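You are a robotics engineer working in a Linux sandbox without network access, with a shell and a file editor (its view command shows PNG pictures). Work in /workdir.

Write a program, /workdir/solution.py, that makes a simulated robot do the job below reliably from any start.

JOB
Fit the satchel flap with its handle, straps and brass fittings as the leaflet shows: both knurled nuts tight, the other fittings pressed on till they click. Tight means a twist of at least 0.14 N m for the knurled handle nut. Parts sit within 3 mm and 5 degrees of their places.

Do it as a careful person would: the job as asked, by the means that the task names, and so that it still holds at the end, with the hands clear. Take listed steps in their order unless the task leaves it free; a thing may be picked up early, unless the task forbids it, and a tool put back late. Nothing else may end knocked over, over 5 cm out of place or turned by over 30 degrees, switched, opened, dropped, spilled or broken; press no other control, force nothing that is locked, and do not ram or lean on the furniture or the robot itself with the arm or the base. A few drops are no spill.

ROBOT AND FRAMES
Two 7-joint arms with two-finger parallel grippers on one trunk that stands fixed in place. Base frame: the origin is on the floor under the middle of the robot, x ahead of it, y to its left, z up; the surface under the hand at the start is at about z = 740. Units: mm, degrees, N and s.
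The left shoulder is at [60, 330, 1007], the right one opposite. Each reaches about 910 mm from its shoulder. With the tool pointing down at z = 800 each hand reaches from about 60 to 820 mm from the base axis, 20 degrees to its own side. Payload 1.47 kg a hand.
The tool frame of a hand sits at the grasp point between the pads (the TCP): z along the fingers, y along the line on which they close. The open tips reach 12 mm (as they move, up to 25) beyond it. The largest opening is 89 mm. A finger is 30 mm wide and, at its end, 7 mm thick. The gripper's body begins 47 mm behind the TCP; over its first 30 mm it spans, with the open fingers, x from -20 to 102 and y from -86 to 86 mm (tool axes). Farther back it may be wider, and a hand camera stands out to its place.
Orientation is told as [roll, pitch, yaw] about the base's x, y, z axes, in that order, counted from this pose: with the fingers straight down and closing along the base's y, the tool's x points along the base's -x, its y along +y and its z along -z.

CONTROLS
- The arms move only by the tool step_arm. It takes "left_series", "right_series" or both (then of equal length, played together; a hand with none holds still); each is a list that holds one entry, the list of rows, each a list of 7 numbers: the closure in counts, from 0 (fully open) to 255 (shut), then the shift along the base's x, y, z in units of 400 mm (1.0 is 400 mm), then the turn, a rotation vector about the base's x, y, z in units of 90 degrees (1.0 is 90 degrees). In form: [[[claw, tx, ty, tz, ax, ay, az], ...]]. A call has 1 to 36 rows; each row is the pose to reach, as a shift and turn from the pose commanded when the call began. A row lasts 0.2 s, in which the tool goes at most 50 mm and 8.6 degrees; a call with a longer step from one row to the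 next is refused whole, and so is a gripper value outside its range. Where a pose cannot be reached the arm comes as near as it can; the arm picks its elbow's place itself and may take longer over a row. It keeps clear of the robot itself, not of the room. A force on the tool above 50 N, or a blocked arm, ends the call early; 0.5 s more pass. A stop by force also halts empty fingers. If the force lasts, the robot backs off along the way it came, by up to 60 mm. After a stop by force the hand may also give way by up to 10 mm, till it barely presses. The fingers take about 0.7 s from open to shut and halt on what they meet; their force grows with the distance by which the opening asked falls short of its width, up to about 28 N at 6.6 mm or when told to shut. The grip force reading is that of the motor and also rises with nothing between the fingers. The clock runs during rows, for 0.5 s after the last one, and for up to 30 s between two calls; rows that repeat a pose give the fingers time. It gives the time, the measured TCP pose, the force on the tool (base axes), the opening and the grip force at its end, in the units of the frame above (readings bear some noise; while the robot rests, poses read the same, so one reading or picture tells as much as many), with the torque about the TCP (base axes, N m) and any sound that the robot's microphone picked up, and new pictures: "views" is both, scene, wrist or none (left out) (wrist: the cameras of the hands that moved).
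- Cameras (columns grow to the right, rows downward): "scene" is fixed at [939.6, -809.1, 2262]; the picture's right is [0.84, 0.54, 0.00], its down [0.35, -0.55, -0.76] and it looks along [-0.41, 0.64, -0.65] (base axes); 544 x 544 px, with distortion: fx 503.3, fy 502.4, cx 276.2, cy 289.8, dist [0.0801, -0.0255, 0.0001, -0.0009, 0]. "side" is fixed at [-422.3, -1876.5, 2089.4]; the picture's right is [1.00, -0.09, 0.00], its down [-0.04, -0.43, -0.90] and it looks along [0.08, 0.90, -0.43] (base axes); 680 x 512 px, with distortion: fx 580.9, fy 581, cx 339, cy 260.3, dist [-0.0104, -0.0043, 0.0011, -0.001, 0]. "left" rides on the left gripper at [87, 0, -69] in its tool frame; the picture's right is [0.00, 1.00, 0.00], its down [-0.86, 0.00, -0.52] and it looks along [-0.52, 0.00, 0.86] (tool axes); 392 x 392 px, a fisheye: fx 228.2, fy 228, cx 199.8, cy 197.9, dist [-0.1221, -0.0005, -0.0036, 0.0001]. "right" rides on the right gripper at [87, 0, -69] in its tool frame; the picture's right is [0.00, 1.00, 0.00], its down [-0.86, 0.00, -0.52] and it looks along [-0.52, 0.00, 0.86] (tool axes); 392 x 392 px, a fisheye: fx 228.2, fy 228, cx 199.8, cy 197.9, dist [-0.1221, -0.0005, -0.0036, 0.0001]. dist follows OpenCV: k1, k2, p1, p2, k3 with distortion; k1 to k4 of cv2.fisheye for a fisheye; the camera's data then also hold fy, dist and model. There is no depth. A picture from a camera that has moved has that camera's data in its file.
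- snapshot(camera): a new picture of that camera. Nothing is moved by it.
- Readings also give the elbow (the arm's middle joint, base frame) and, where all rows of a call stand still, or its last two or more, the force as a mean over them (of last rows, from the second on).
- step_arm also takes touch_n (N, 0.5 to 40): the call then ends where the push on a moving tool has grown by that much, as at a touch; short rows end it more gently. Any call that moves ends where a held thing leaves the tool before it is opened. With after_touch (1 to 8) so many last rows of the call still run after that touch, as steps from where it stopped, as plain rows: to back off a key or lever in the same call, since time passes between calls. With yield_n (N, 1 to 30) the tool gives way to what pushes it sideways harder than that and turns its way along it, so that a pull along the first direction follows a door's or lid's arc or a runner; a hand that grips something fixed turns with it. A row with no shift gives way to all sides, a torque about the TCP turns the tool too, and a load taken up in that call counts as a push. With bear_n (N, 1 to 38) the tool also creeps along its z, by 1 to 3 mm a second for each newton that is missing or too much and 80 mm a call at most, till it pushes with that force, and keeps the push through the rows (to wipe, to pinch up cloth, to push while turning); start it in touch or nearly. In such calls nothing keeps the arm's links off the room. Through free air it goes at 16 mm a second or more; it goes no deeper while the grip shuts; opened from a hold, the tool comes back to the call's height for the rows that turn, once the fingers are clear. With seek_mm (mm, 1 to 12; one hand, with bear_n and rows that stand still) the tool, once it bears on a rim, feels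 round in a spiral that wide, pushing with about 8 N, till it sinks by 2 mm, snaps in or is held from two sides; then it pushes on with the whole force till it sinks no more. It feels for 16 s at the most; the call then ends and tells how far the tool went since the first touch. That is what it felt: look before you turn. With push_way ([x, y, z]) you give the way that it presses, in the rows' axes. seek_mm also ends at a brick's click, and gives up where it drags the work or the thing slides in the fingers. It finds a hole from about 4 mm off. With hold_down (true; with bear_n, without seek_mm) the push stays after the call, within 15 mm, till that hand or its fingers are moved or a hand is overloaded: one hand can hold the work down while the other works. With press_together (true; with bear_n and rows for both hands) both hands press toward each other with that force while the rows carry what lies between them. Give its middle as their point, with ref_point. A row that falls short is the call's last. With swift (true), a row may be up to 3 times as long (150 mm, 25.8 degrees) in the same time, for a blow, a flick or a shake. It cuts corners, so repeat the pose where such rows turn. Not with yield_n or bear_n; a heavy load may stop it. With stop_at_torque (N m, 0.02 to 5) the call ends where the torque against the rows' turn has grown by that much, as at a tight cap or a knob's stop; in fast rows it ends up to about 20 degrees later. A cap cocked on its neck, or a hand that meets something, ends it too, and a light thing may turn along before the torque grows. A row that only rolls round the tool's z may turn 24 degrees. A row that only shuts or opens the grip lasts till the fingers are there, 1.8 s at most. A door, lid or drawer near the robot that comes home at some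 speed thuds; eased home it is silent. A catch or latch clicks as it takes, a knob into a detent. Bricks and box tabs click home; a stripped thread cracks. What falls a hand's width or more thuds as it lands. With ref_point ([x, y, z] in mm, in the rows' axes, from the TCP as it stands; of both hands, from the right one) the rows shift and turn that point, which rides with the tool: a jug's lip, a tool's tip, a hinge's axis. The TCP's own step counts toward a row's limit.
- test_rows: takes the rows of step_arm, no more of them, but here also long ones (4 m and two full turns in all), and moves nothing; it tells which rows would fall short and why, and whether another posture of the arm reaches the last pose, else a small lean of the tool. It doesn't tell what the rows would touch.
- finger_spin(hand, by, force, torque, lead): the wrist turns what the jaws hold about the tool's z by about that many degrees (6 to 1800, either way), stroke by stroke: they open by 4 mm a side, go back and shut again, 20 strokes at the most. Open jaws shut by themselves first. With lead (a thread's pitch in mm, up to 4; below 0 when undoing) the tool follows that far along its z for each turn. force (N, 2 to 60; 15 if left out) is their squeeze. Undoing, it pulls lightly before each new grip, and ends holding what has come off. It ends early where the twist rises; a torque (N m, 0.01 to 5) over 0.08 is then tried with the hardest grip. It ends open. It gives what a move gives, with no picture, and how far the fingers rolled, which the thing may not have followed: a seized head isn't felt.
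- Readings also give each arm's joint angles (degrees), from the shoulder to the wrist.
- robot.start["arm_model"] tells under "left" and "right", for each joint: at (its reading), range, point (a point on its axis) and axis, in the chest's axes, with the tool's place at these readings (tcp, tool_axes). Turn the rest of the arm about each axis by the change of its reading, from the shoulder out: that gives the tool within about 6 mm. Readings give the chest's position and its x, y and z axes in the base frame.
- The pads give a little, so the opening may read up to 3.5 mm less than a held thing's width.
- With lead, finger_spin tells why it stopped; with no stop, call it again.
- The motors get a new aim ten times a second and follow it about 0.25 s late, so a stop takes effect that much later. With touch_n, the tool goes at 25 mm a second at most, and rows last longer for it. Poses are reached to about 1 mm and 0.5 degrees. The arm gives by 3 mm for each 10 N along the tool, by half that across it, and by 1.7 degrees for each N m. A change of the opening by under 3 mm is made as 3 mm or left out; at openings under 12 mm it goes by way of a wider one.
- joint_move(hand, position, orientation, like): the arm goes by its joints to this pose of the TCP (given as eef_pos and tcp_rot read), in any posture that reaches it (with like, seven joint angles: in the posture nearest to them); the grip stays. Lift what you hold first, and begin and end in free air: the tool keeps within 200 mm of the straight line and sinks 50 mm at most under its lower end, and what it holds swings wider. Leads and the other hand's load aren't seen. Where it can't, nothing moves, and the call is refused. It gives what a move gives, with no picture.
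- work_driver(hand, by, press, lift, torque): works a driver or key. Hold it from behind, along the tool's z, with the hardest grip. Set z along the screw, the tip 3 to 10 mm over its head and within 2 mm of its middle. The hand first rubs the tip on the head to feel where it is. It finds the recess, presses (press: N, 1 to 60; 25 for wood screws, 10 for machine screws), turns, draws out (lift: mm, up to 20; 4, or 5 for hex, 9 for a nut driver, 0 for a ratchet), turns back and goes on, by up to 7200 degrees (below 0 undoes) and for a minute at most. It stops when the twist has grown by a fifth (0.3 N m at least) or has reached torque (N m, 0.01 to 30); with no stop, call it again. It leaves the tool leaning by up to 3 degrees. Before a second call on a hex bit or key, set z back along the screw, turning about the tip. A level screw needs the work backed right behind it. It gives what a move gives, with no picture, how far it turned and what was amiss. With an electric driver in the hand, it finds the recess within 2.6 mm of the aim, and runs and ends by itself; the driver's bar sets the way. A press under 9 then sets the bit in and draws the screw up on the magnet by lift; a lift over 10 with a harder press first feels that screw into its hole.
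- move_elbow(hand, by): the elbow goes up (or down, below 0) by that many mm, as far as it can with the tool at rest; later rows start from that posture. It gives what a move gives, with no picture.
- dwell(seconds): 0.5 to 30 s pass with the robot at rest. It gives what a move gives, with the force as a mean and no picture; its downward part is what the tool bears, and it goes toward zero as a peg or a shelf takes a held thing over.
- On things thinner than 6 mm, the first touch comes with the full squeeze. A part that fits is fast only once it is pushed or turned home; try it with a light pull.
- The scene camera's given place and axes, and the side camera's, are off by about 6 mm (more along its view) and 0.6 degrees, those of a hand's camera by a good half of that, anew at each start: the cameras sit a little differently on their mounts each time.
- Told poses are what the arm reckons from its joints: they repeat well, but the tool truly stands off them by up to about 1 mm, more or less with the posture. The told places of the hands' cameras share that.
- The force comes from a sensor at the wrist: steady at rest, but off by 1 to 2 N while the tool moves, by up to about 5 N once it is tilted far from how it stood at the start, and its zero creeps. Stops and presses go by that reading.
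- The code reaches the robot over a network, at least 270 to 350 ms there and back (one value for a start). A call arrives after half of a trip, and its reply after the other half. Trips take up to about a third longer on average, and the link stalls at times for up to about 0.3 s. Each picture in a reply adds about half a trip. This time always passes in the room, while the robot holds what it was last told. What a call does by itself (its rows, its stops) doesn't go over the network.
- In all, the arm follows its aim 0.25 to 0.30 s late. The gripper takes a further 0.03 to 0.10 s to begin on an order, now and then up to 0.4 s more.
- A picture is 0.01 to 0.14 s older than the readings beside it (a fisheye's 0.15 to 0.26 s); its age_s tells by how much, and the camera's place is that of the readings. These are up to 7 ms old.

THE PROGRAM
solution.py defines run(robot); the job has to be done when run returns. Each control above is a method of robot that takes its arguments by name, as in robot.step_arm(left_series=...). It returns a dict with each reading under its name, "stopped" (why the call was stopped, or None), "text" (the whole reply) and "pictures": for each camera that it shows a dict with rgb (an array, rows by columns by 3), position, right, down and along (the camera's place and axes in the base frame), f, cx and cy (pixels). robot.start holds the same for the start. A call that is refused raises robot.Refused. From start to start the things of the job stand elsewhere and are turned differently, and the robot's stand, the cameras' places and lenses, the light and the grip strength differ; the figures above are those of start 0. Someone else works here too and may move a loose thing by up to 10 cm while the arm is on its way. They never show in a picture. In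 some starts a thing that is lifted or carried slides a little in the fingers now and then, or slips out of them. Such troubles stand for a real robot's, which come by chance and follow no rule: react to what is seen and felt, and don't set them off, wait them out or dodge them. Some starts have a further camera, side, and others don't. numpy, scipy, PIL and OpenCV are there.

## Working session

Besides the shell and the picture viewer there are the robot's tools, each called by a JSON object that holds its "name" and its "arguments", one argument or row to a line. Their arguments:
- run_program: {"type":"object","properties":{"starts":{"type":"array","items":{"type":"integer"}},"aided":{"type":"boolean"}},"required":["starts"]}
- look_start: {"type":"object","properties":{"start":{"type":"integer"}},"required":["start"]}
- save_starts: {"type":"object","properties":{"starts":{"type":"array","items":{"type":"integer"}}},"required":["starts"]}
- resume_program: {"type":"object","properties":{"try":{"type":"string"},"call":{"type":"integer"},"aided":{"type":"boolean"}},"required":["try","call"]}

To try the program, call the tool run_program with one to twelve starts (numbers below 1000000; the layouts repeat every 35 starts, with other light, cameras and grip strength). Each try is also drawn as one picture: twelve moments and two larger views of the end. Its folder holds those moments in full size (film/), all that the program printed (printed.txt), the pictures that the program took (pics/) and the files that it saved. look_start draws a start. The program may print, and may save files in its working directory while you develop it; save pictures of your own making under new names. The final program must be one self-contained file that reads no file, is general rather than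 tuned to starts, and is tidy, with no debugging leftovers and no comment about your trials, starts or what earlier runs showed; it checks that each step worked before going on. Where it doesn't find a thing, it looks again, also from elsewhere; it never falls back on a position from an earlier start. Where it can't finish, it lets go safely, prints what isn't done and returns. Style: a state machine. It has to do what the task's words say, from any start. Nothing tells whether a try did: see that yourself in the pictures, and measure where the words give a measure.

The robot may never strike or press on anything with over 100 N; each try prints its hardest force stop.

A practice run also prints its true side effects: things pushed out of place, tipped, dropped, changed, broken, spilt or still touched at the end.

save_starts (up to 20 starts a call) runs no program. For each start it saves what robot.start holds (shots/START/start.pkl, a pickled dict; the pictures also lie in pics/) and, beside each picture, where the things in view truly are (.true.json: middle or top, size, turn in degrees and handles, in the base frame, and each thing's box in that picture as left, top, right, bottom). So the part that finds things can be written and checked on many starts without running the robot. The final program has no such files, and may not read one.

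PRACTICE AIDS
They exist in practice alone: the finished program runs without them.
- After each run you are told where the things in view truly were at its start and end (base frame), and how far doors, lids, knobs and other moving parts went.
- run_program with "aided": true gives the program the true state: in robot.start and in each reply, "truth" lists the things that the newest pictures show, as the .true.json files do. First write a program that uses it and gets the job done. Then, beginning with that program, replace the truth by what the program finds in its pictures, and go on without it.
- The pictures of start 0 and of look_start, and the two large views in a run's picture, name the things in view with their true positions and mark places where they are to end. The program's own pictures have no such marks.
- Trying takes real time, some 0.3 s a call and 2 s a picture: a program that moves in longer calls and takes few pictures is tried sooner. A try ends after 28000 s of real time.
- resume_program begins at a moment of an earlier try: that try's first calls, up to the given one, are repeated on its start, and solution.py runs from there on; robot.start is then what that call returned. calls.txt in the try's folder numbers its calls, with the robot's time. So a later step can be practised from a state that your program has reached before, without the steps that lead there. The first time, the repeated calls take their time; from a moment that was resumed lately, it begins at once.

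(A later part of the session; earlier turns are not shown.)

```bash
cd /workdir; cat dev/p6_bench.py dev/p7_plan.py
```

```text
# ---------------------------------------------------------------- the bench

class Thing:
    """A loose part, with the pose in which it was last seen or left. A stray one may not lie flat."""
    top = UP    # where its top pointed when the fingers let go

    def __init__(self, shape, pose, score=1.0):
        self.shape, self.pose, self.score, self.stray = shape, np.array(pose, float), score, False


@functools.cache
def tool_points(opening):
    """Points all over the hand, its camera and the wrist, in the tool's axes."""
    knuckles = 42 + opening / 2
    bulky = [((-20, 20), (-knuckles, knuckles), (-77, -47)), ((-30, 30), (-62, 62), (-150, -60)),
             ((30, 104), (-18, 18), (-90, -50)), ((-50, -30), (-25, 25), (-105, -62))]
    points = [box_points(box, 4 if box[2][0] > -20 else 9) for box in finger_boxes(opening)]
    points += [box_points(box, 14) for box in bulky] + [box_points(((-45, 45), (-45, 45), (-290, -150)), 30)]
    return np.vstack(points)


def underside(shape, margin=0.0):
    return box_points((*zip(shape.corners.min(0) - margin, shape.corners.max(0) + margin), (0, 0)), 4)


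class Bench:
    """What stands on the bench, and where."""
    CELL = 2.0
    CLUTTER = 45.0      # height allowed for what is seen but not known
    FLOOR = 20.0        # height that an empty hand allows everywhere for low things that may have been moved
    ON_FLAP = 7.0       # height at which parts that have strayed onto the flap are looked for

    def __init__(self, flap):
        self.flap, self.leaflets = flap, []
        self.loose, self.fitted, self.suspects, self.homes = [], [], [], []
        self.low, self.high = flap[:2] - (400, 720), flap[:2] + (420, 520)
        self.points = grid(self.low, self.high, self.CELL, TABLE)
        self.slopes = self.clutter = self.inside = np.zeros(self.points.shape[:2], np.float32)
        self.mat = np.zeros(self.points.shape[:2], bool)

    def at(self, chart, points):
        cells = np.rint((points[..., :2] - self.low) / self.CELL).astype(int)
        return chart[np.clip(cells[..., 0], 0, chart.shape[0] - 1), np.clip(cells[..., 1], 0, chart.shape[1] - 1)]

    @property
    def racks(self):
        """Shapes and poses of the racks, told from the strips that first lay on them."""
        loads = {shape: [home.pose for home in self.homes if home.shape in strips and home.pose[2] > TABLE + 10]
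                 for shape, strips in RACKS.items()}
        return [(shape, np.r_[np.mean(poses, 0)[:2], TABLE, poses[0][3]]) for shape, poses in loads.items() if poses]

    def pose_of(self, place):
        return compose(self.flap, np.array(place.pose, float))

    def standing(self, without=None):
        """Shapes and poses of all the known things but the leaflets."""
        return ([(FLAP, self.flap)] + self.racks + [(place.shape, self.pose_of(place)) for place in self.fitted]
                + [(thing.shape, thing.pose) for thing in self.loose if thing is not without])

    def heights(self, margin, without=None):
        """A chart of heights above the table, everything widened by margin."""
        chart = self.clutter * self.CLUTTER
        tops = [(pose[2] + high - TABLE, carry(pose, level(outline)))
                for shape, pose in self.standing(without) for outline, high in shape.bulk]
        for high, outline in sorted(tops, key=lambda top: top[0]):
            cells = np.rint((outline[:, 1::-1] - self.low[::-1]) / self.CELL * 8).astype(np.int32)
            cv2.fillPoly(chart, [cells], float(high), shift=3)
        return cv2.dilate(chart, disc(margin / self.CELL))

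    def headroom(self, chart, stances, in_tool):
        """For each stance, how far points that ride with the tool stay above a chart."""
        points = stances[:, None, :3] + in_tool @ np.swapaxes(tool_axes(stances), 1, 2)
        return (points[..., 2] - TABLE - self.at(chart, points)).min(1)

    def shade(self, view):
        """Leaves the leaflets, and what they hide, out of a picture."""
        across, up = np.linspace(-214, 214, 11), np.linspace(-2, LEAFLET_SIZE[1] + 4, 9)
        for leaflet in self.leaflets:
            face = carry(leaflet, on_leaflet(across[:, None], up))
            for i, j in np.ndindex(len(across) - 1, len(up) - 1):
                view.hide(face[i:i + 2, j:j + 2].reshape(-1, 3))
        return view

    def find_leaflets(self, views):
        poses = spot(views, LEAFLET, self.flap[:2] + (0, -1000), self.flap[:2] + (340, 250), TABLE, 4,
                     yaws=np.arange(-24, 25, 2.0))
        self.leaflets = [pose for pose in poses if colour_scores(views, LEAFLET, pose[None])[0] > 0.8]
        self.slopes = np.full(self.slopes.shape, -100.0, np.float32)
        for leaflet in self.leaflets:
            depth = local(leaflet, self.points)[..., 0]
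            face = np.minimum((depth + 12) * np.tan(np.radians(LEAFLET_SLOPE)), LEAFLET.height + 10)
            self.slopes = np.maximum(self.slopes, np.where(LEAFLET.covers(leaflet, self.points, 12), face, -100))

    def find_top(self, views):
        """Charts the distance from the bench's front edge, and its bare mats; tells where other things show."""
        wood = top_view(views, 'wood', self.points)[..., 0] > 0.5
        grey, light = cv2.split(top_view(views, 'mat', self.points))
        front = median_filter(wood.argmax(0), 401, mode='reflect')
        self.inside = self.CELL * (np.arange(len(wood))[:, None] - front)
        self.mat = (grey > 0.5) & (self.inside > 0)
        self.mat &= np.abs(light - np.median(light[self.mat])) < 0.4
        return ~self.mat & ~wood & (self.inside > 8) & np.any([view.sees(self.points) for view in views], 0)

    def unfitted(self, view, colour):
        """A picture without the fitted parts of a colour, which could be taken for loose ones."""
        view = copy.copy(view)
        view.clear = view.clear.copy()
        for place in self.fitted:
            for outline, high in place.shape.bulk if place.shape.colour == colour else ():
                wider = level(outline + 2.5 * unit(outline - outline.mean(0)))
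                view.hide(carry(self.pose_of(place), np.vstack([wider, wider + high * UP])))
        return view

    def may_lie(self, shape, points):
        """Whether a part may lie at these points of the table's, the flap's or the racks' height."""
        rise = points[..., 2] - TABLE
        racked = not self.homes or np.any([rack.covers(pose, points, 12) for rack, pose in self.racks], 0)
        borne = np.where(rise == self.ON_FLAP, FLAP.covers(self.flap, points, 5),
                         ~FLAP.covers(self.flap, points, -5) & ((rise == 0) | (rise == RACK_HEIGHT) & racked))
        return borne & (self.at(self.inside, points) > 0.25 * shape.radius - 9)

    def search(self, views, shape, low, high, most):
        """Matches for this shape within a patch of the bench, doubtful ones too."""
        views = [self.unfitted(view, shape.colour) for view in views]
        patches = [(low, high, TABLE + rise) for rise in (0, RACK_HEIGHT)[:1 + (shape in RACKED)]]
        patches.append((np.maximum(low[:2], self.flap[:2] - 180), np.minimum(high[:2], self.flap[:2] + 180),
                        TABLE + self.ON_FLAP))
        found = [judge(views, shape, pose) for patch in patches if (patch[1] - patch[0])[:2].min() > 20
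                 for pose in spot(views, shape, *patch, most, functools.partial(self.may_lie, shape))]
        return [Thing(shape, pose, score) for score, pose in found if score > 0.7 * shape.sure]

    def credit(self, views, match):
        """How far a match is to be believed."""
        shape, pose = match.shape, match.pose
        seen = np.any([view.sees(carry(pose, shape.probes[:, 0])) for view in views], 0).mean()
        racked = pose[2] > TABLE + 10 and (not self.homes or any(rack.covers(at, pose) for rack, at in self.racks))
        return match.score * seen + 0.08 * racked - 0.2 * any(apart(pose, suspect) < 25 for suspect in self.suspects)

    def clashes(self, match, without=None):
        """Whether a match lies within another part. A clear one may have fallen onto the frame or the lock."""
        bearers = (FRAME, LOCK) if match.score > match.shape.sure + 0.06 else ()
        return any(thing.shape.covers(thing.pose, match.pose, 3)
                   for thing in self.loose if thing is not without and thing.shape not in bearers)

    def candidates(self, views, shape, low, high, most):
        """Matches in all the postures that need a model of their own; a tipped brass part passes for an upright one."""
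        return [match for posture in postures(shape)[:1 if shape.lumps else None]
                for match in self.search(views, posture, low, high, most)]

    def recognise(self, view, thing):
        """Takes a part's pose from a picture, where it was or within a hand's breadth; tells whether it showed."""
        before, shape = thing.pose, thing.shape.upright if thing.shape.lumps else thing.shape
        score, pose = judge([self.unfitted(view, shape.colour)], shape, before)
        found = [Thing(shape, pose, score)] if self.may_lie(shape, before[:3]) or not thing.stray else []
        if score < shape.sure + 0.2 or thing.stray:
            found += self.candidates([view], shape, before - 140, before + 140, 10)
        found = [match for match in found if match.score > shape.sure and not self.clashes(match, thing)]
        note('  seen', [(match.shape.tip, match.pose.round().tolist(), round(match.score, 2)) for match in found[:5]] if len(found) > 1 else '')
        if found:
            match = max(found, key=functools.partial(self.credit, [view]))
            thing.shape, thing.pose, period = match.shape, match.pose, match.shape.period
            thing.pose[3] = before[3] + (wrap(match.pose[3] - before[3], period) if period else 0)
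            thing.stray |= thing.pose[2] == TABLE + self.ON_FLAP
        return bool(found)

    def find_parts(self, views, places):
        """Lists the parts for these places afresh, and charts what else lies about."""
        strange, self.loose = self.find_top(views), []
        for shape in LARGEST_FIRST:
            wanted = sum(place.shape is shape for place in places)
            found = self.candidates(views, shape, self.low + 60, self.high - 60, 3 + 5 * wanted) if wanted else []
            for match in sorted(found, key=functools.partial(self.credit, views), reverse=True):
                if wanted and not self.clashes(match):
                    match.stray = min((apart(match.pose, home.pose) for home in self.homes), default=0) > 8
                    self.loose.append(match)
                    wanted -= 1
        self.homes = self.homes or [Thing(thing.shape, thing.pose) for thing in self.loose]
        self.clutter = np.zeros_like(self.clutter)
        self.mat |= (self.heights(12) > 0) & (self.inside > 10)
        strange &= (self.heights(16) == 0) & (self.slopes < 0)
        self.clutter = np.float32(cv2.morphologyEx(np.uint8(strange), cv2.MORPH_OPEN, disc(3)))


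# ---------------------------------------------------------------- planning

# How the fingers take a part: side is the tool's facing less the part's yaw, shift how far off its grip,
# wider by how much it is wider between them than at its grip, and snug by how much less they open than usual.
Grasp = namedtuple('Grasp', 'side pitch shift roll wider snug', defaults=(0.0,) * 6)
# What an arm does with a part: it brings it to the pose goal. That is its place, or else a spot on a bare mat,
# and then ferry is the grasp in which the part is left there.
Move = namedtuple('Move', 'cost arm grasp goal ferry')
TIPS_APART = 6      # the opening at which both fingertips rest on a strip


def holding(shape, poses, grasp):
    """The stances in which the fingers hold a part; pitched fingers hold it near their lower corner."""
    poses = np.asarray(poses, float)
    facing, way = poses[..., 3] + shape.grip[3] + grasp.side, 1 if grasp.pitch >= 0 else -1
    behind = way * np.interp(abs(grasp.pitch), (0, 10, 20, 45, 55), (15, 7, 3.5, 0, -1)) - grasp.shift
    pivot = 7.0 if grasp.roll else 0.0
    corner = carry(poses, shape.grip[:3] + pivot * UP) - behind * heading(facing)
    in_tool = (-15 * way, 0, tip_reach(shape.width + grasp.wider) - pivot)
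    return stance_for(corner, in_tool, facing, grasp.pitch, grasp.roll)


def tumbles(shape):
    """Pairs of grasps, for taking a tipped part and for leaving it, that turn it by a quarter toward upright."""
    if shape.upright is HANDLE:
        return [(Grasp(side, roll=-12 * way), Grasp(side, roll=70 * way)) for side, way in ((0, 1), (180, -1))]
    if shape.tip == 180:
        return [(Grasp(side, 58), Grasp(side, -32)) for side in shape.sides]
    return [(Grasp(0, 0, 8), Grasp(0, 60))]


def open_for(shape, grasp=Grasp()):
    return round(shape.width + grasp.wider - grasp.snug + (24 if shape.upright is HANDLE else 12))


def on_table(pose):
    return np.r_[pose[:2], TABLE, pose[3]]


def turned(pose, angles):
    return pose + np.outer(angles, (0, 0, 0, 1))


class Planner:
    """Finds grasps and ways for one part, among the things now on the bench. After setbacks it varies its choice."""
    EASY = 30.0     # cost of a stance that is still comfortable
    DETOURS = [np.zeros(6)] + [np.r_[length * heading(way), 0, 0, 0]
                               for length in (45, 100, 170, 250) for way in range(0, 360, 45)]

    def __init__(self, bench, thing=None, setbacks=0):
        self.bench, self.thing, self.setbacks = bench, thing, setbacks
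        self.bare, self.tight, self.wide = (bench.heights(margin, thing) for margin in (0, 2, 8))
        self.taken = cv2.dilate(np.uint8(~bench.mat | (self.wide > 0)), disc(2))

    @property
    def perched(self):
        """Whether the part has strayed onto something or against it, and so may lie aslant."""
        thing = self.thing
        return thing.stray and self.bench.at(self.taken, carry(thing.pose, underside(thing.shape, 4))).any()

    def portraits(self, arm):
        """Stances for looking closely at a stray brass part from three sides; None if that is not to be done."""
        thing, swings = self.thing, np.array([-110, 0, 110])
        stances = stance_for(np.r_[thing.pose[:2], TABLE + 46], (0, 0, 0), arm.outward(thing.pose) + swings, 0, 0)
        fit = thing.stray and thing.shape.lumps and not self.perched and arm.strain(stances).max() < NEVER
        return stances if fit else None

    def propped_side(self, stance):
        """On which side of the fingers the highest thing by a stray strip stands: 1 for right, -1 for left."""
        points = carry(self.thing.pose, underside(self.thing.shape, 8))
        weights = self.bench.at(self.bare, points) ** 4
        return -1 if weights @ local(stance[:4], points)[:, 1] > 0 else 1

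    def cost(self, arm, stances, opening):
        """How awkward the stances are; NEVER for those that the arm cannot take."""
        costs = arm.strain(stances)
        able = costs < NEVER
        tight, wide, leaflets = (self.bench.headroom(chart, stances[able], tool_points(opening))
                                 for chart in (self.tight, self.wide, self.bench.slopes))
        costs[able] += (NEVER * (leaflets < 0) + 15 * np.clip(-tight, 0, 20) + np.clip(-wide, 0, 15)
                        + np.clip(25 - leaflets, 0, None))
        return costs

    def taking(self, grasp):
        """The stances for taking the part where it lies. Around a stray one the fingers go as deep as they can."""
        shape, pose = self.thing.shape, self.thing.pose
        if not self.thing.stray:
            return holding(shape, pose, grasp)
        stances = np.atleast_2d(holding(shape, on_table(pose), grasp))
        room = np.min([self.bench.headroom(self.bare, stances, tool_points(opening))
                       for opening in (round(shape.width + grasp.wider) + 3, open_for(shape, grasp))], 0)
        return raised(stances, np.clip(0.5 - room, 0, None)).reshape(np.shape(grasp.side) + (6,))

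    def room_between(self, stances, width):
        """How far the space between the fingertips stays above other things."""
        gap = box_points(((-15, 15), (-width / 2, width / 2), (tip_reach(width),) * 2), 2)
        return self.bench.headroom(self.tight, stances, gap)

    def shortfall(self, grasp, stances):
        """By how much other things keep the fingertips above a stray part's underside."""
        shape, pose = self.thing.shape, self.thing.pose
        under = carry(pose, shape.grip[:3]) + grasp.shift * (shape in LEATHER) * heading(stances[..., 3])
        lowest = holding(shape, on_table(pose), grasp)[..., 2] + self.bench.at(self.bare, under)
        return np.clip(stances[..., 2] - lowest, 0, None)

    def takings(self, arm, grasp):
        """The grasp from each of its sides, with its cost. A stray part is best taken where nothing else
        stands high under the fingers or between them."""
        shape, grasp = self.thing.shape, grasp._replace(side=np.atleast_1d(grasp.side))
        stances = self.taking(grasp)
        costs = self.cost(arm, stances, open_for(shape, grasp)) + 5 * abs(grasp.shift) / shape.span
        costs += 8 * self.setbacks * np.random.default_rng(self.setbacks + round(abs(grasp.shift))).random(len(costs))
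        if self.thing.stray:
            costs += 3 * np.clip(-self.room_between(stances, shape.width + grasp.wider), 0, None)
            costs += 10 * self.shortfall(grasp, stances)
        return [(cost, grasp._replace(side=side)) for cost, side in zip(costs, grasp.side)]

    def supposing(self, pose, stray):
        """A planner for the part as it would be at another pose."""
        later = copy.copy(self)
        later.thing = Thing(self.thing.shape, pose)
        later.thing.stray = stray
        return later

    def way_out(self, arm, grasp):
        """For a strip that lies too close to something for a finger to get beside it: the stances through which
        fingertips on its middle drag it clear, or at least clearer. Otherwise None."""
        bench, shape, pose = self.bench, self.thing.shape, self.thing.pose
        if shape not in RACKED or not self.thing.stray or self.shortfall(grasp, self.taking(grasp)) < 3:
            return None
        floor, clearer = bench.at(self.bare, carry(pose, underside(shape))).min(), None
        start = raised(holding(shape, on_table(pose), grasp._replace(shift=0)), floor + 3.5)
        for length, way in itertools.product((18, 30, 50, 75), range(0, 360, 15)):
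            shifts = np.outer(np.linspace(0, length, 7), np.r_[heading(pose[3] + way), 0, 0, 0])
            beneath = bench.at(self.tight, carry(pose + shifts[:, :4], underside(shape)))
            overlaps = np.clip(beneath - floor, 0, None).sum(1)
            if overlaps.max() <= 1.2 * overlaps[0] and self.cost(arm, start + shifts, TIPS_APART).max() < 2 * self.EASY:
                later = self.supposing(pose + (1 - 5 / length) * shifts[-1, :4], True)
                if later.shortfall(grasp, later.taking(grasp)) < 1:
                    return start + shifts
                if clearer is None and overlaps[-1] < 0.65 * overlaps[0]:
                    clearer = start + shifts
        return clearer

    def move(self, arms, target):
        """What is best done next with the part, or None."""
        if self.thing.shape.tip:
            return self.tumble(arms, target) or self.ferry(arms, target)
        direct, doubtful = self.direct(arms[0], target), self.perched or self.thing.stray and self.thing.shape.lumps
        return direct if direct and not doubtful else self.ferry(arms, target) or direct

    def direct(self, arm, target):
        """The best way to take the part straight to its place, or None."""
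        shape, moves = self.thing.shape, []
        goals = turned(target, np.arange(0, 360, shape.period or 15))
        for pitch in (0, 5, 10) if shape in LEATHER else (0, 15, 20) if shape is CAP else (0,):
            for taking, grasp in sorted(self.takings(arm, Grasp(shape.sides, pitch)))[:2]:
                costs = self.cost(arm, holding(shape, goals, grasp), open_for(shape) - 4)
                moves.append(Move(taking + costs.min() + pitch, arm, grasp, goals[costs.argmin()], None))
        best = min(moves, key=lambda move: move.cost)
        return best if best.cost < NEVER else None

    def ferry(self, arms, target):
        """The best way to bring the part to a bare spot within the first arm's reach, or None."""
        shape = self.thing.shape
        grasps = [Grasp(shape.sides, pitch) for pitch in (0, 10, 20, 28, 35, 42, 49, 55)]
        if shape in (KEEPER, FRAME, LOCK):
            wider = np.ptp(shape.corners[:, 0]) - shape.width
            grasps += [grasp._replace(side=shape.sides + 90, wider=wider) for grasp in grasps]
        if shape is HANDLE:
            grasps += [Grasp(shape.sides, roll=roll) for roll in (-28, -18, 18, 28)]
        if self.thing.stray:
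            grasps += [Grasp(shape.sides, 0, share * shape.span, snug=snug)
                       for share in np.linspace(-1, 1, 9) for snug in (0, 7)]
        return self.first_possible(arms, target, NEVER, [
            (cost + 1.5 * (grasp.pitch + grasp.snug) + 0.5 * abs(grasp.roll) + 25 * bool(grasp.wider) + 12 * rank,
             rank, grasp, grasp)
            for rank, arm in enumerate(arms) for sides in grasps for cost, grasp in self.takings(arm, sides)])

    def tumble(self, arms, target):
        """The best way to turn a tipped part toward upright and leave it on a bare spot, or None."""
        return self.first_possible(arms, target, 2 * self.EASY + 8 * self.setbacks, [
            (self.takings(arms[0], grasp)[0][0], 0, grasp, leaving) for grasp, leaving in tumbles(self.thing.shape)])

    def first_possible(self, arms, target, limit, options):
        for cost, rank, grasp, leaving in sorted(options)[:8]:
            goal = self.free_spot(arms[rank], grasp, leaving, arms[0], target) if cost < limit else None
            if goal is not None:
                return Move(cost, arms[rank], grasp, goal, leaving)
        return None

    def free_spot(self, arm, grasp, leaving, fitter, target):
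        """A pose in which arm can leave the part, for fitter to go on with it; or None. It is on a bare mat,
        or else where such a part lay on its rack."""
        bench, shape, options = self.bench, self.thing.shape, []
        stride, swing, length = (7, 20.0, 18) if leaving == grasp else (5, 10.0, 30)
        spots, breadth = bench.points[::stride, ::stride][self.taken[::stride, ::stride] == 0], shape.width / 2 + 16
        fingers = carry(shape.grip, box_points(((-length, length), (-breadth, breadth), (0, 0)), 6))
        stood_up = shape.upright is HANDLE and leaving != grasp
        footprint = carry(shape.grip, underside(HANDLE, 2)) if stood_up else np.vstack([underside(shape), fingers])
        for yaw in np.arange(0, 360, swing):
            poses = np.column_stack([spots, np.full(len(spots), yaw)])
            stances, next_stances = holding(shape, poses, leaving), holding(shape, poses, Grasp(0))
            costs = (apart(poses, self.thing.pose) + 0.3 * arm.winding(stances) + 10 * arm.strain(stances)
                     + 10 * fitter.cramp(raised(next_stances, 60)) + 30 * arm.sprawl(poses))
            able = (costs < NEVER) & (arm.slack(stances) > 15) & (fitter.slack(next_stances) > 25)
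            able[able] = bench.at(self.taken, carry(poses[able], footprint)).max(1) == 0
            options += [(costs[k], poses[k]) for k in np.flatnonzero(able)]
        poses = [pose for _, pose in sorted(options, key=lambda option: option[0])[:1200]]
        poses = list(np.roll(poses, -8 * self.setbacks, 0)[::1 + len(poses) // 400])
        poses += [pose for home in bench.homes if home.shape is shape in RACKED and not bench.clashes(home, self.thing)
                  for pose in turned(home.pose, (0, 180))]
        opening = open_for(shape, grasp)
        for pose in poses:
            stance = holding(shape, pose, leaving)
            if leaving != grasp:
                stance[2] = pose[2] + 10 - (tool_points(opening) @ tool_axes(stance)[2]).min()
            if self.cost(arm, stance[None], opening)[0] < self.EASY and (
                    leaving != grasp or self.supposing(pose, bool(shape.tip)).can_go_on(fitter, target)):
                return pose
        return None

    def can_go_on(self, arm, target):
        if self.thing.shape.tip:
            return any(self.cost(arm, self.taking(grasp)[None], open_for(self.thing.shape))[0] < self.EASY
                       for grasp, _ in tumbles(self.thing.shape))
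        return self.direct(arm, target) is not None

    def room_under(self, arm, load):
        """How far the hand should sink for its fingers to touch, or a load that lay flat.
        Rolled fingers are left room to open."""
        rolled = abs(arm.stance[5]) > 5
        points = tool_points(open_for(self.thing.shape) if rolled else int(np.ceil(arm.opening)))
        points = points if self.thing.stray else np.vstack([points, load])
        return self.bench.headroom(self.bare, arm.stance[None], points)[0] + (0 if rolled else 4)

    def stroke(self, arm, target):
        """The widest run of facings, from high to low, through which the fingers can turn a nut."""
        facings = arm.outward(target) + np.arange(150, -151, -5.0)
        stances = holding(NUT, target, Grasp(facings - target[3]))
        free = self.bench.headroom(self.bench.slopes, stances, tool_points(open_for(NUT))) > 4
        runs = np.split(np.arange(len(free)), np.flatnonzero(np.diff(free)) + 1)
        run = max((run for run in runs if free[run[0]]), key=len, default=[0])
        run = run[max(0, len(run) // 2 - 17):][:35]
        return facings[run[0]], facings[run[-1]]

    def route(self, arm, goal, load=None):
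        """A way to the goal, or to a stance above it, on which hand and load clear everything. A load, given by
        its points in the tool's axes, goes slowly, low and round things, so that it would not fall far."""
        bench, start, body = self.bench, arm.stance, tool_points(int(np.ceil(arm.opening)))
        if load is None:
            chart, clearance, pace = np.maximum(bench.heights(5), bench.FLOOR), 15, 3
        else:
            chart, shape, body = bench.heights(8, self.thing), self.thing.shape, np.vstack([body, load])
            clearance, pace = max(4 + shape.radius / 50, 0.65 * (shape.height - shape.grip[2])), 2
        chart = np.maximum(chart, bench.slopes)

        def lifted(way, points):
            return way[:, 2] + np.clip(clearance - bench.headroom(chart, way, points), 0, None)

        def laid_out(detours, points):
            way = np.vstack([start, arm.spread([start, start + detours[0], goal + detours[1], goal], 10, 2.6)])
            way = arm.within_reach(way, **limits)
            for _ in range(2):
                way[:, 2] = maximum_filter1d(lifted(way, points), 7)
                way = arm.within_reach(way, **limits)
            return way

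        def effort(detours):
            way = laid_out(detours, body[::5])
            total = len(way) + np.abs(np.diff(np.r_[start[2], way[:, 2], goal[2]])).sum() / 5
            total += (np.clip(arm.sprawl(way) - max(arm.sprawl(start), arm.sprawl(goal)), 0, None) ** 2).sum()
            if load is not None:
                middles = way[:, :3] + tool_axes(way) @ load.mean(0)
                total += (((middles[:, 2] - TABLE - self.thing.shape.height / 2) / 10) ** 2).sum()
                total += np.clip(20 + self.thing.shape.radius / 3 - bench.at(bench.inside, middles), 0, None).sum()
            return total

        end = arm.within_reach(np.r_[goal[:2], lifted(goal[None], body), goal[3:]])
        limits = {'cramp': max(arm.cramp(start), arm.cramp(end)), 'bend': min(arm.bend(start), arm.bend(end), 25) - 5}
        detours = (self.DETOURS[0],) * 2
        if load is not None or laid_out(detours, body)[:, 2].max() > max(start[2], end[2]) + 40:
            detours = min(zip(self.DETOURS, self.DETOURS), key=effort)
            detours = min(itertools.product(detours[:1], self.DETOURS), key=effort)
            detours = min(itertools.product(self.DETOURS, detours[1:]), key=effort)
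        way = laid_out(detours, body)
        return np.vstack([way[:1], way[:1], way[pace::pace], way[-1:], end])
```

```bash
cd /workdir; cat dev/p5_arm.py dev/p1_shapes.py
```

```text
# ---------------------------------------------------------------- the arms

class Arm:
    """One arm with its gripper and camera. It keeps track of the pose last commanded."""
    SPAN = 643.0        # greatest distance from the shoulder to the wrist
    SPRING = 0.2        # how far the hand gives outward for each newton that it presses down with
    SWING = 164.0       # greatest angle between the camera's side and the way out from the shoulder

    def __init__(self, robot, hand):
        self.robot, self.hand, self.reply = robot, hand, robot.start
        self.side = -1 if hand == 'left' else 1
        self.shoulder = np.array(robot.start['chest position']) + (60, -330 * self.side, 0)
        self.hub = np.array([540.0, -200 * self.side, 1030, 15 * self.side, 0, 0])
        self.parking = np.array([520.0, 400, 1030, 9, 0, 0] if hand == 'left' else [330.0, -640, 1060, -49, 0, 0])
        self.closure, self.mount, self.stuck = 0.0, np.zeros(6), False
        self.latched = False        # whether a part was heard to click home, and not to pop off again
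        self.most_cramp = 80.0      # how much nearer the hand may come than is good for the elbow
        self.balance = white_balance(robot.start['pictures'][hand]['rgb'])
        self.take_stock()

    def read(self, name):
        return np.array(self.reply[f'{self.hand}_{name}'], float)

    @property
    def axes(self):
        return Rotation.from_euler('xyz', self.read('tcp_rot'), degrees=True).as_matrix() * (-1, 1, -1)

    @property
    def stance(self):
        _, y, z = self.axes.T
        ahead = unit(np.cross(UP, y))
        return self.unwound(np.r_[self.read('eef_pos'), bearing(ahead), np.degrees(np.arcsin([z @ ahead, -y[2]]))])

    @property
    def opening(self):
        return float(self.read('gripper_width'))

    def take_stock(self):
        self.aim, self.aim_axes, self.samples = self.read('eef_pos'), self.axes, 1

    def outward(self, point):
        return bearing(np.asarray(point, float)[..., :3] - self.shoulder)

    def unwound(self, stance):
        """The same stance, its facing counted so that the wrist need not pass its limit."""
        stance = np.array(stance, float)
        stance[..., 3] = self.outward(stance) + wrap(stance[..., 3] - self.outward(stance))
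        return stance

    def wrist(self, stances):
        """The wrist's places, counted from the shoulder."""
        return np.asarray(stances)[..., :3] - 247 * tool_axes(stances)[..., 2] - self.shoulder

    def slack(self, stances):
        """By how much the arm could reach farther; below zero where it cannot take the stance."""
        link = self.wrist(stances)
        axial = (link * tool_axes(stances)[..., 2]).sum(-1)
        radial = np.sqrt(np.maximum((link * link).sum(-1) - axial ** 2, 0))
        return self.SPAN - np.hypot(radial - 76, axial)

    def cramp(self, stances):
        """By how much the hand is nearer than where the elbow begins to stick out behind the robot's flank."""
        link = self.wrist(stances)
        fold = np.interp(-self.side * bearing(link), (-30, 0, 25), (415, 460, 505))
        return np.clip(fold - np.hypot(apart(link, (0, 0)) + 51, link[..., 2] - 293), 0, None)

    def sprawl(self, points):
        """By what angle the arm swings farther out to its side than leaves the elbow over free floor."""
        return np.clip(-self.side * self.outward(points) - 22, 0, None)

    def winding(self, stances):
        return np.abs(wrap(stances[..., 3] - self.outward(stances)))

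    def bend(self, stances):
        """By what angle the fingers point below the forearm's line. Near zero the wrist swings wildly."""
        link, span = self.wrist(stances), self.SPAN - np.maximum(self.slack(stances), 0)
        dip = 0.21 - np.arcsin(unit(link)[..., 2]) + np.arccos(np.clip((span ** 2 + 30221) / (690 * span), -1, 1))
        below = -heading(bearing(link)) * np.sin(dip)[..., None] - UP * np.cos(dip)[..., None]
        return np.degrees(np.arcsin((tool_axes(stances)[..., 2] * below).sum(-1)))

    def strain(self, stances):
        """How awkward it is for the arm to take the stances from above; NEVER where it cannot."""
        above, bend, winding = drawn_back(stances, 60), self.bend(stances), self.winding(stances)
        slack, cramp = np.minimum(self.slack(stances) - 3, self.slack(above)), self.cramp(above)
        able = (slack > 1) & (cramp < self.most_cramp) & (winding < self.SWING)
        able &= bend > np.where(np.abs(stances[..., 4:]).max(-1) > 56, 10, -15)
        strain = np.clip(12 - slack, 0, None) + 0.3 * cramp + 1.2 * np.clip(22 - bend, 0, None) + (winding / 80) ** 4
        return np.where(able, strain, NEVER)

    def within_reach(self, stances, spare=1.0, cramp=np.inf, bend=-np.inf):
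        """The stances, moved toward the shoulder or away from it as far as it takes to reach them,
        and leaning less where the wrist would be bent by less than given."""
        stances = np.array(stances, float)
        for _ in range(4):
            lean = np.linalg.norm(stances[..., 4:], axis=-1) + 1e-9
            stances[..., 4:] *= np.clip(1 - 0.5 * (bend - self.bend(stances)) / lean, 0, 1)[..., None]
            shift = np.minimum(self.slack(stances) - spare, 0) + np.maximum(self.cramp(stances) - cramp, 0)
            stances[..., :3] += heading(self.outward(stances)) * shift[..., None]
        return stances

    def spread(self, stances, step, swing=8.0):
        """The way through the stances, cut into steps no longer than given."""
        stances, way = self.unwound(stances), []
        for a, b in zip(stances, stances[1:]):
            count = max(np.linalg.norm((b - a)[:3]) / step, np.linalg.norm((b - a)[3:]) / swing, 1)
            way.append(np.linspace(a, b, int(np.ceil(count)) + 1)[1:])
        return np.vstack(way)

    def rows_to(self, stances):
        return np.hstack([stances[:, :3] - self.aim, rotvec_of(tool_axes(stances) @ self.aim_axes.T)])

    def series(self, rows):
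        rows = [[self.closure] + [float(v) for v in np.r_[row[:3] / 400, row[3:] / 90]] for row in rows]
        return {self.hand + '_series': [rows]}

    def send(self, rows, **options):
        """Plays rows of shifts and turns from the commanded pose; tells why they were stopped, if so."""
        self.reply = self.robot.step_arm(**self.series(rows), **options)
        self.aim, self.aim_axes = self.aim + rows[-1][:3], turn(rows[-1][3:]) @ self.aim_axes
        miss = self.read('eef_pos') - self.aim
        if self.reply['stopped'] or 'bear_n' in options or np.linalg.norm(miss) > 4:
            self.take_stock()
        elif np.linalg.norm(self.read('ft_force')) < 2.5 and np.abs(rows[-1]).max() > 1.5:
            self.samples += 1
            self.aim = self.aim + miss / self.samples
            self.aim_axes = turn(rotvec_of(self.axes @ self.aim_axes.T) / self.samples) @ self.aim_axes
        for sound in re.findall('snap|click|pop', ' '.join(re.findall('^heard.*', self.reply['text'], re.M))):
            self.latched = sound != 'pop'
        if 'something outside' in (self.reply['stopped'] or ''):
            self.most_cramp, self.stuck = max(min(self.most_cramp, self.cramp(self.stance)) - 30, 10), True
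        if 'left the tool' in (self.reply['stopped'] or ''):
            raise Trouble('the part slipped out of the fingers')
        return self.reply['stopped']

    def follow(self, stances, step=40.0, swing=8.0, rest=0, **options):
        """Goes through the stances; tells why it was stopped on the way, if so."""
        way = self.spread(np.vstack([self.stance, stances]), step, swing)
        way = np.vstack([way] + [way[-1:]] * rest)
        parts = np.array_split(way, int(np.ceil(len(way) / min(170 // swing, 36))))
        for part in parts:
            asked = {name: value for name, value in options.items() if name != 'views' or part is parts[-1]}
            if self.send(self.rows_to(part), **asked):
                break
        return self.reply['stopped']

    def can_follow(self, stances):
        """Asks the robot whether the way through the stances would get to its end."""
        way = stances[np.linspace(0, len(stances) - 1, 12).round().astype(int)]
        rows = self.rows_to(way)
        for before, rotvec in zip(rows[:, 3:], rows[1:, 3:]):
            rotvec -= 360 * unit(rotvec) * (np.linalg.norm(rotvec - before) > 180)
        verdict = self.robot.test_rows(**self.series(rows))['text']
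        note('  TEST', verdict) if 'short' in verdict else 0
        return not re.search(rf'fall short: row [\d, ]*{len(way)} ', verdict)

    def go(self, stances, **options):
        """Goes through the stances, and makes sure that it got there."""
        goal = np.atleast_2d(stances)[-1]
        for way in (stances, goal):
            if self.follow(way, **options):
                raise Trouble(self.reply['stopped'])
            miss = self.stance - self.unwound(goal)
            if np.linalg.norm(miss[:3]) < 2 and np.abs(miss[3:]).max() < 2:
                return
            self.take_stock()
        self.stuck = True
        raise Trouble(f'the {self.hand} arm fell short of its aim')

    def spin(self, angle, per_row, **options):
        """Turns about the fingers, anticlockwise seen from above; tells why it was stopped, if so."""
        angles = np.linspace(0, angle, int(np.ceil(abs(angle) / per_row)) + 1)[1:, None]
        return self.send(np.hstack([np.zeros((len(angles), 3)), -angles * self.aim_axes[:, 2]]), **options)

    def ask_opening(self, width):
        self.closure = float(np.clip(255 * (1 - width / 89), 0, 255))

    def grip(self, width):
        self.ask_opening(width)
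        self.send(np.zeros((1, 6)))

    def bear(self, force, before):
        """Goes from pushing down with one force to another, and tells the force that it then keeps.
        The arm gives outward under a load, so it draws inward by as much."""
        inward = -self.SPRING * (force - before) * heading(self.outward(self.stance))
        stopped = self.send(np.tile(np.r_[inward, 0, 0, 0], (5, 1)), bear_n=force, push_way=[0, 0, -1])
        note('  bear', force, self.stance.round(1), self.read('ft_force'), self.latched)
        return 1 if stopped else force

    def feel_for_hole(self):
        self.send(np.zeros((6, 6)), bear_n=8, seek_mm=4, push_way=[0, 0, -1])
        self.send(np.zeros((5, 6)), bear_n=1, push_way=[0, 0, -1])

    @property
    def leaning(self):
        """Whether the elbow has wandered from its posture, which leans it away from the robot's flank."""
        way = self.outward(self.stance)
        swivel = -self.side * (self.read('joint angles')[2] + 0.17 * (self.stance[3] - way) + 0.45 * way)
        return not -28 < swivel < 6

    def straighten(self, stance):
        """Goes by the joints to an upright stance in free air, with the elbow above the hand."""
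        way = float(self.outward(stance))
        self.reply = self.robot.joint_move(
            hand=self.hand, position=[float(v) for v in stance[:3]], orientation=[0, 0, float(wrap(stance[3] + 180))],
            like=[self.side * (way - 6), 4, self.side * 6, 102, 0, 74, -self.side * float(wrap(stance[3] - way))])
        self.stuck = False
        self.take_stock()
        if self.reply['stopped']:
            raise Trouble(self.reply['stopped'])

    def view(self):
        """The picture of the last reply, or a new one."""
        if self.hand not in self.reply.get('pictures', {}):
            self.reply = {**self.reply, **self.robot.snapshot(camera=self.hand)}
        return View(self.reply['pictures'][self.hand], self)


# ---------------------------------------------------------------- the things of the job

def oval(a, b, x=0.0, y=0.0):
    t = np.linspace(0, 2 * np.pi, 48, endpoint=False)
    return np.stack([x + a * np.cos(t), y + b * np.sin(t)], 1)


def slab(x0, x1, half, radii=0.5):
    """Outline of a rectangle with rounded corners, anticlockwise from its +x, +y corner."""
    corners = zip((x1, x0, x0, x1), (half, half, -half, -half), np.broadcast_to(radii, 4))
    points = []
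    for k, (x, y, r) in enumerate(corners):
        t = np.radians(np.linspace(0, 90, 13) + 90 * k)
        centre = np.array([x - r * (1 if k in (0, 3) else -1), y - r * np.sign(y)])
        points.append(centre + r * np.stack([np.cos(t), np.sin(t)], 1))
    return np.vstack(points)


def level(outline, z=0.0):
    return np.column_stack([outline, np.full(len(outline), z)])


def along_outline(outline, spacing):
    """Evenly spread points of a closed outline, with their tangents."""
    ring = np.vstack([outline, outline[:1]])
    length = np.r_[0, np.cumsum(np.linalg.norm(np.diff(ring, axis=0), axis=1))]
    at = np.linspace(0, length[-1], max(12, int(length[-1] / spacing)), endpoint=False)

    def point(s):
        s = s % length[-1]
        return np.stack([np.interp(s, length, ring[:, 0]), np.interp(s, length, ring[:, 1]), 0 * s], 1)
    return point(at), unit(point(at + 0.3) - point(at - 0.3))


def probes_across(outline, low, high, spacing, gap):
    """Pairs of points on either side of a prism's outline: on its top, beside its top, beside its foot."""
    points, tangents = along_outline(outline, spacing)
    out = np.cross(tangents, UP) * gap
    return np.stack([points - out + high * UP, points + out + high * UP, points + out + low * UP], 1)


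def strip_probes(outline):
    """Probes all round a long strip, the denser at its ends."""
    probes = probes_across(outline, 0, 4, 3, 4)
    return [probes[::4], probes[np.abs(probes[:, 1, 0] - probes[:, 0, 0]) > 6]]


def arch_probes():
    """Probes on the handle's feet, and on either side of its arch."""
    x = np.linspace(-44, 44, 9)
    middle = np.column_stack([x, 0 * x, np.interp(np.abs(x), (22, 45), (44, 28))])
    return ([probes_across(foot, 0, 4, 12, 4) for foot in HANDLE_FEET]
            + [middle[:, None] + np.outer((3, 11.5, 11.5), (0, side, 0)) for side in (-1, 1)])


class Shape:
    """A kind of thing. Its prisms (outline, low, high) and marks (outline, height) give the edges
    that are looked for, its bulk (outline, high) what else stands in the way, its probes where its
    colour ends, its lumps (convex bodies) its silhouette, and sure the score from which a match counts.
    Each of its sockets is a blind hole's middle followed by points round it.
    It looks the same again after a turn by period; 0 stands for round. The fingertips take it at
    the pose grip, where it is width wide, or if need be up to span farther along.
    In the fingers it looks farther from the camera than it is, by glare."""

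    def __init__(self, name, colour, prisms, marks=(), bulk=(), probes=(), lumps=(), sockets=(), dome=None, period=360,
                 grain=2.0, hollow=0.0, sure=0.3, grip=(0, 0, 0, 0), width=0.0, span=10.0, glare=0.3,
                 upright=None, tip=0):
        self.name, self.colour, self.lumps, self.sockets, self.dome = name, colour, lumps, sockets, dome
        self.period, self.grain, self.hollow, self.sure = period, grain, hollow, sure
        self.grip, self.width, self.span, self.glare = np.array(grip, float), width, span, glare
        self.upright, self.tip = upright or self, tip
        self.sides = np.arange(0, 360, 180 if period else 15.0)
        self.bulk = [(outline, high) for outline, _, high in prisms] + list(bulk)
        self.corners = np.vstack([outline for outline, _ in self.bulk])
        self.height = max(high for _, high in self.bulk)
        self.radius = np.linalg.norm(self.corners, axis=1).max()
        spacing = np.clip(self.radius / 25, 1, 3)
        self.rims = [(*along_outline(outline, spacing), low, high) for outline, low, high in prisms]
        self.marks = [(*along_outline(outline, 0.8), z) for outline, z in marks]
        self.probes = np.vstack(probes or [probes_across(*prism, 4 * spacing, 1.5 * grain - 0.5) for prism in prisms])

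    def edges(self, eye):
        """Points and tangents of the edges seen from eye, all in the thing's own frame."""
        points, tangents = [], []
        for p, t, low, high in self.rims:
            facing = (np.cross(t, UP) * unit(eye - p)).sum(1)
            top, foot = facing > (-0.1 if self.dome else -1), facing > 0.15
            points += [p[top] + high * UP, p[foot] + low * UP]
            tangents += [t[top], t[foot]]
        for p, t, z in self.marks:
            points.append(p + z * UP)
            tangents.append(t)
        if self.dome:
            radius, base, rise = self.dome
            size = np.array([radius, radius, rise])
            sight = unit((eye - base * UP) / size)
            side = unit(np.cross(sight, UP + 1e-3))
            t = np.linspace(0.15, np.pi - 0.15, 16)[:, None]
            back = np.cross(side, sight)
            points.append(base * UP + size * (side * np.cos(t) + back * np.sin(t)))
            tangents.append(unit(size * (back * np.cos(t) - side * np.sin(t))))
        return np.vstack(points), np.vstack(tangents)

    def top(self, yaw):
        """The direction in which the thing's top points."""
        return carry((0, 0, 0, yaw), UP @ turn((self.tip, 0, 0)))

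    def covers(self, pose, points, margin=0.0):
        """Whether the points lie within the box around the thing, seen from above."""
        inner = local(pose, np.asarray(points)[..., :3])[..., :2]
        return ((inner > self.corners.min(0) - margin) & (inner < self.corners.max(0) + margin)).all(-1)


def lump(*layers):
    return np.vstack([level(outline, z) for outline, *heights in layers for z in heights])


def socket(x):
    return level(np.vstack([(x, 0), oval(4.3, 4.3, x)[::6]]))


def tipped(upright, tip, **traits):
    """A part that has tipped about its x: by 90, so that its top points to +y, or by 180."""
    lumps = [points @ turn((tip, 0, 0)) for points in upright.lumps]
    solid = np.vstack(lumps)
    origin = np.r_[(solid.min(0) + solid.max(0))[:2] / 2, solid[:, 2].min()]
    outline = (solid - origin)[ConvexHull(solid[:, :2]).vertices, :2]
    return Shape(upright.name, upright.colour, [(outline, 0, np.ptp(solid[:, 2]))],
                 lumps=[points - origin for points in lumps], upright=upright, tip=tip,
                 sockets=[points @ turn((tip, 0, 0)) - origin for points in upright.sockets], **traits)


def rack(start, end, half):
    """A shallow tray with a rail at either end, across which strips lie."""
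    rails = [(slab(x, x + 8, half), 0, RACK_HEIGHT) for x in (start, end - 8)]
    return Shape('rack', 'wood', rails, bulk=[(slab(start, end, half), 3)])


def holes(places, z):
    return [(oval(2.9, 2.9, x), z) for x in places]


def pegs(places, high):
    return [(oval(2.5, 2.5, side * x, y), high) for x, y in places for side in (-1, 1)]


def on_leaflet(across, up):
    """Points of a leaflet's leaning face, from the middle of its foot; its x leads away from the reader."""
    across, up = np.broadcast_arrays(across, up)
    return np.stack([up * np.cos(np.radians(LEAFLET_SLOPE)), across, up * np.sin(np.radians(LEAFLET_SLOPE))], -1)


def leaflet_probes():
    across, up, half = np.linspace(-195, 195, 14), np.linspace(40, 220, 8), LEAFLET_SIZE[0] / 2
    pairs = [(on_leaflet(across, 6.0), on_leaflet(across, 0.0) - (7, 0, 0))]
    pairs += [(on_leaflet(side * (half - 5), up), on_leaflet(side * (half + 7), up)) for side in (-1, 1)]
    return [np.stack([inner, outer, outer], 1) for inner, outer in pairs]


MAT_TINT = np.array([-0.073, 0, 0.044])      # logarithms of the mats' red, green and blue, less that of their green
LEAFLET_SIZE, LEAFLET_SLOPE = (420, 304), 60
LEAFLET = Shape('leaflet', 'white', [], bulk=[(slab(0, 240, 210), 265)], probes=leaflet_probes(), grain=6, hollow=20)
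FLAP = Shape('satchel flap', 'red', [(slab(-145, 145, 105, (1, 1, 41, 41)), 0, 5)],
             bulk=pegs([(86, 70)], 25) + pegs([(118, 70)], 22) + pegs([(85, 5), (85, -32)], 16)
             + pegs([(67.5, -72), (102.5, -72), (14, -72), (24, -5)], 9.5),
             grain=8, sure=0.24, grip=(0, -5, 5.8, 90), width=52)
STITCHES, STITCH_HEIGHT = along_outline(slab(-140, 140, 100, (0.5, 0.5, 36, 36)), 4), 5.8
BAR = Shape('handle bar', 'dark', [(slab(-131, 131, 14, 6), 0, 4)], holes((-118, -86, 86, 118), 4),
            probes=strip_probes(slab(-131, 131, 14, 6)),
            period=180, grain=3, sure=0.22, grip=(0, 0, 0.5, 0), width=28, span=90)
STRAP = Shape('pointed strap', 'tan', [(np.array([[78, 11], [-61, 11], [-78, 0], [-61, -11], [78, -11.0]]), 0, 4)],
              holes((27, 64), 4), grain=3, sure=0.28, grip=(12, 0, 0.5, 0), width=22, span=54)
TAB = Shape('ring tab', 'tan', [(slab(-41, 22, 12, (0.5, 4, 4, 0.5)), 0, 4)], holes((-29, 3), 4),
            bulk=[(slab(14, 41, 16), 9)], grain=3, sure=0.28, grip=(-13, 0, 0.5, 0), width=24, span=21, glare=0.6)
HANDLE_FEET = (slab(45, 100, 12, 8), slab(-100, -45, 12, 8))
HANDLE = Shape('rolled handle', 'tan', [(foot, 0, 4) for foot in HANDLE_FEET], holes((-86, 86), 4),
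               bulk=[(slab(-58, 58, 7), 22), (slab(-50, 50, 7), 38), (slab(-38, 38, 7), 51)], probes=arch_probes(),
               period=180, grain=3, hollow=45, sure=0.28, grip=(0, 0, 34, 0), width=14)
NUT = Shape('knurled handle nut', 'brass', [(oval(9.3, 9.3), 0, 16)], holes((0,), 16),
            lumps=[lump((oval(9.3, 9.3), 0, 16))], period=0, hollow=6, sure=0.36, grip=(0, 0, 4, 0), width=18.6)
CAP = Shape('rivet cap', 'brass', [(oval(7, 7), 0, 6)], bulk=[(oval(5, 5), 9.5)], dome=(7, 6, 3.5),
            lumps=[lump(*((oval(r, r), z) for r, z in ((6.6, 0), (7.1, 7), (6.2, 8.3), (4.2, 9.2), (1, 9.7))))],
            sockets=[socket(0)], period=0, sure=0.3, grip=(0, 0, 1.5, 0), width=14, glare=0.8)
KEEPER = Shape('strap keeper', 'brass', [(slab(-23, 23, 6, 1.5), 0, 8.5)],
               lumps=[lump((slab(x0, x1, 6), z, 8.5)) for x0, x1, z in ((-23, -12, 0), (-23, 23, 4.7), (12, 23, 0))],
               sockets=[socket(-17.5), socket(17.5)],
               period=180, sure=0.31, grip=(0, 0, 4.6, 0), width=12, span=24, glare=0.9)
FRAME = Shape('name card frame', 'card', [(slab(-32, 32, 19, 3), 0, 8)], [(slab(-26, 26, 13), 8)],
              probes=[probes_across(slab(-26, 26, 13), 8, 8, 5, 3)],
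              period=180, sure=0.35, grip=(0, 0, 2, 0), width=38, span=30, glare=-0.1)
LOCK = Shape('oval turn lock', 'brass', [(oval(22, 15), 0, 7)], bulk=[(slab(-11, 11, 3), 18)],
             period=180, sure=0.34, grip=(0, 0, 2, 0), width=30, glare=1.0)
ARCH = np.array([[-61, -19], [-47, -19], [-39, -2], [-20, 11], [20, 11], [39, -2], [47, -19], [61, -19],
                 [51, 6], [24, 25], [-24, 25], [-51, 6.0]])
TIPPED = (tipped(NUT, 90, grip=(0, 0, 3, 90), width=18.6),
          tipped(NUT, 180, period=0, grip=(0, 0, 3, 0), width=18.6),
          tipped(CAP, 90, grip=(0, -1.5, 1.5, 90), width=14),
          tipped(CAP, 180, period=0, grip=(0, 0, 2, 0), width=14),
          tipped(KEEPER, 90, grip=(0, 0, 1.5, 90), width=46),
          tipped(KEEPER, 180, period=180, grip=(0, 0, 1.5, 90), width=46),
          Shape(HANDLE.name, 'tan', [(ARCH, 8, 8)], bulk=[(slab(-100, 100, 4) - (0, 23), 24), (ARCH, 18)],
                grain=3, hollow=20, sure=0.28, grip=(0, 18, 2, 0), width=14, upright=HANDLE, tip=90))
LARGEST_FIRST = (BAR, HANDLE, STRAP, TAB, FRAME, LOCK, KEEPER, NUT, CAP)


def postures(shape):
    """The ways in which a part may lie."""
    return [shape.upright] + [other for other in TIPPED if other.upright is shape.upright]


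LEATHER, RACKED, RACK_HEIGHT = (BAR, TAB, HANDLE, STRAP), (BAR, TAB, STRAP), 14
RACKS = {rack(-49, 49, 85): (BAR, STRAP), rack(-26, 22, 50): (TAB,)}

# The leaflet's steps: a part, its pose on the flap, and the gap below which it has gone onto its posts.
Place = namedtuple('Place', 'shape pose entry')
PLACES = ([Place(BAR, (0, 70, 5, 0), 13), Place(TAB, (115, 70, 9, 0), 9.5), Place(TAB, (-115, 70, 9, 180), 9.5),
           Place(HANDLE, (0, 70, 13, 0), 8)]
          + [Place(NUT, (x, 70, 17, 0), 7.5) for x in (86, -86)]
          + [Place(STRAP, (x, -59, 5, 90), 7) for x in (85, -85)]
          + [Place(CAP, (x, 70, 13, 0), 5.5) for x in (118, -118)]
          + [Place(CAP, (x, y, 9, 0), 5.5) for x in (85, -85) for y in (5, -32)]
          + [Place(KEEPER, (x, -72, 5, 0), 2.5) for x in (85, -85)]
          + [Place(FRAME, (0, -5, 5, 0), 2.5), Place(LOCK, (0, -72, 5, 0), 2.5)])
```

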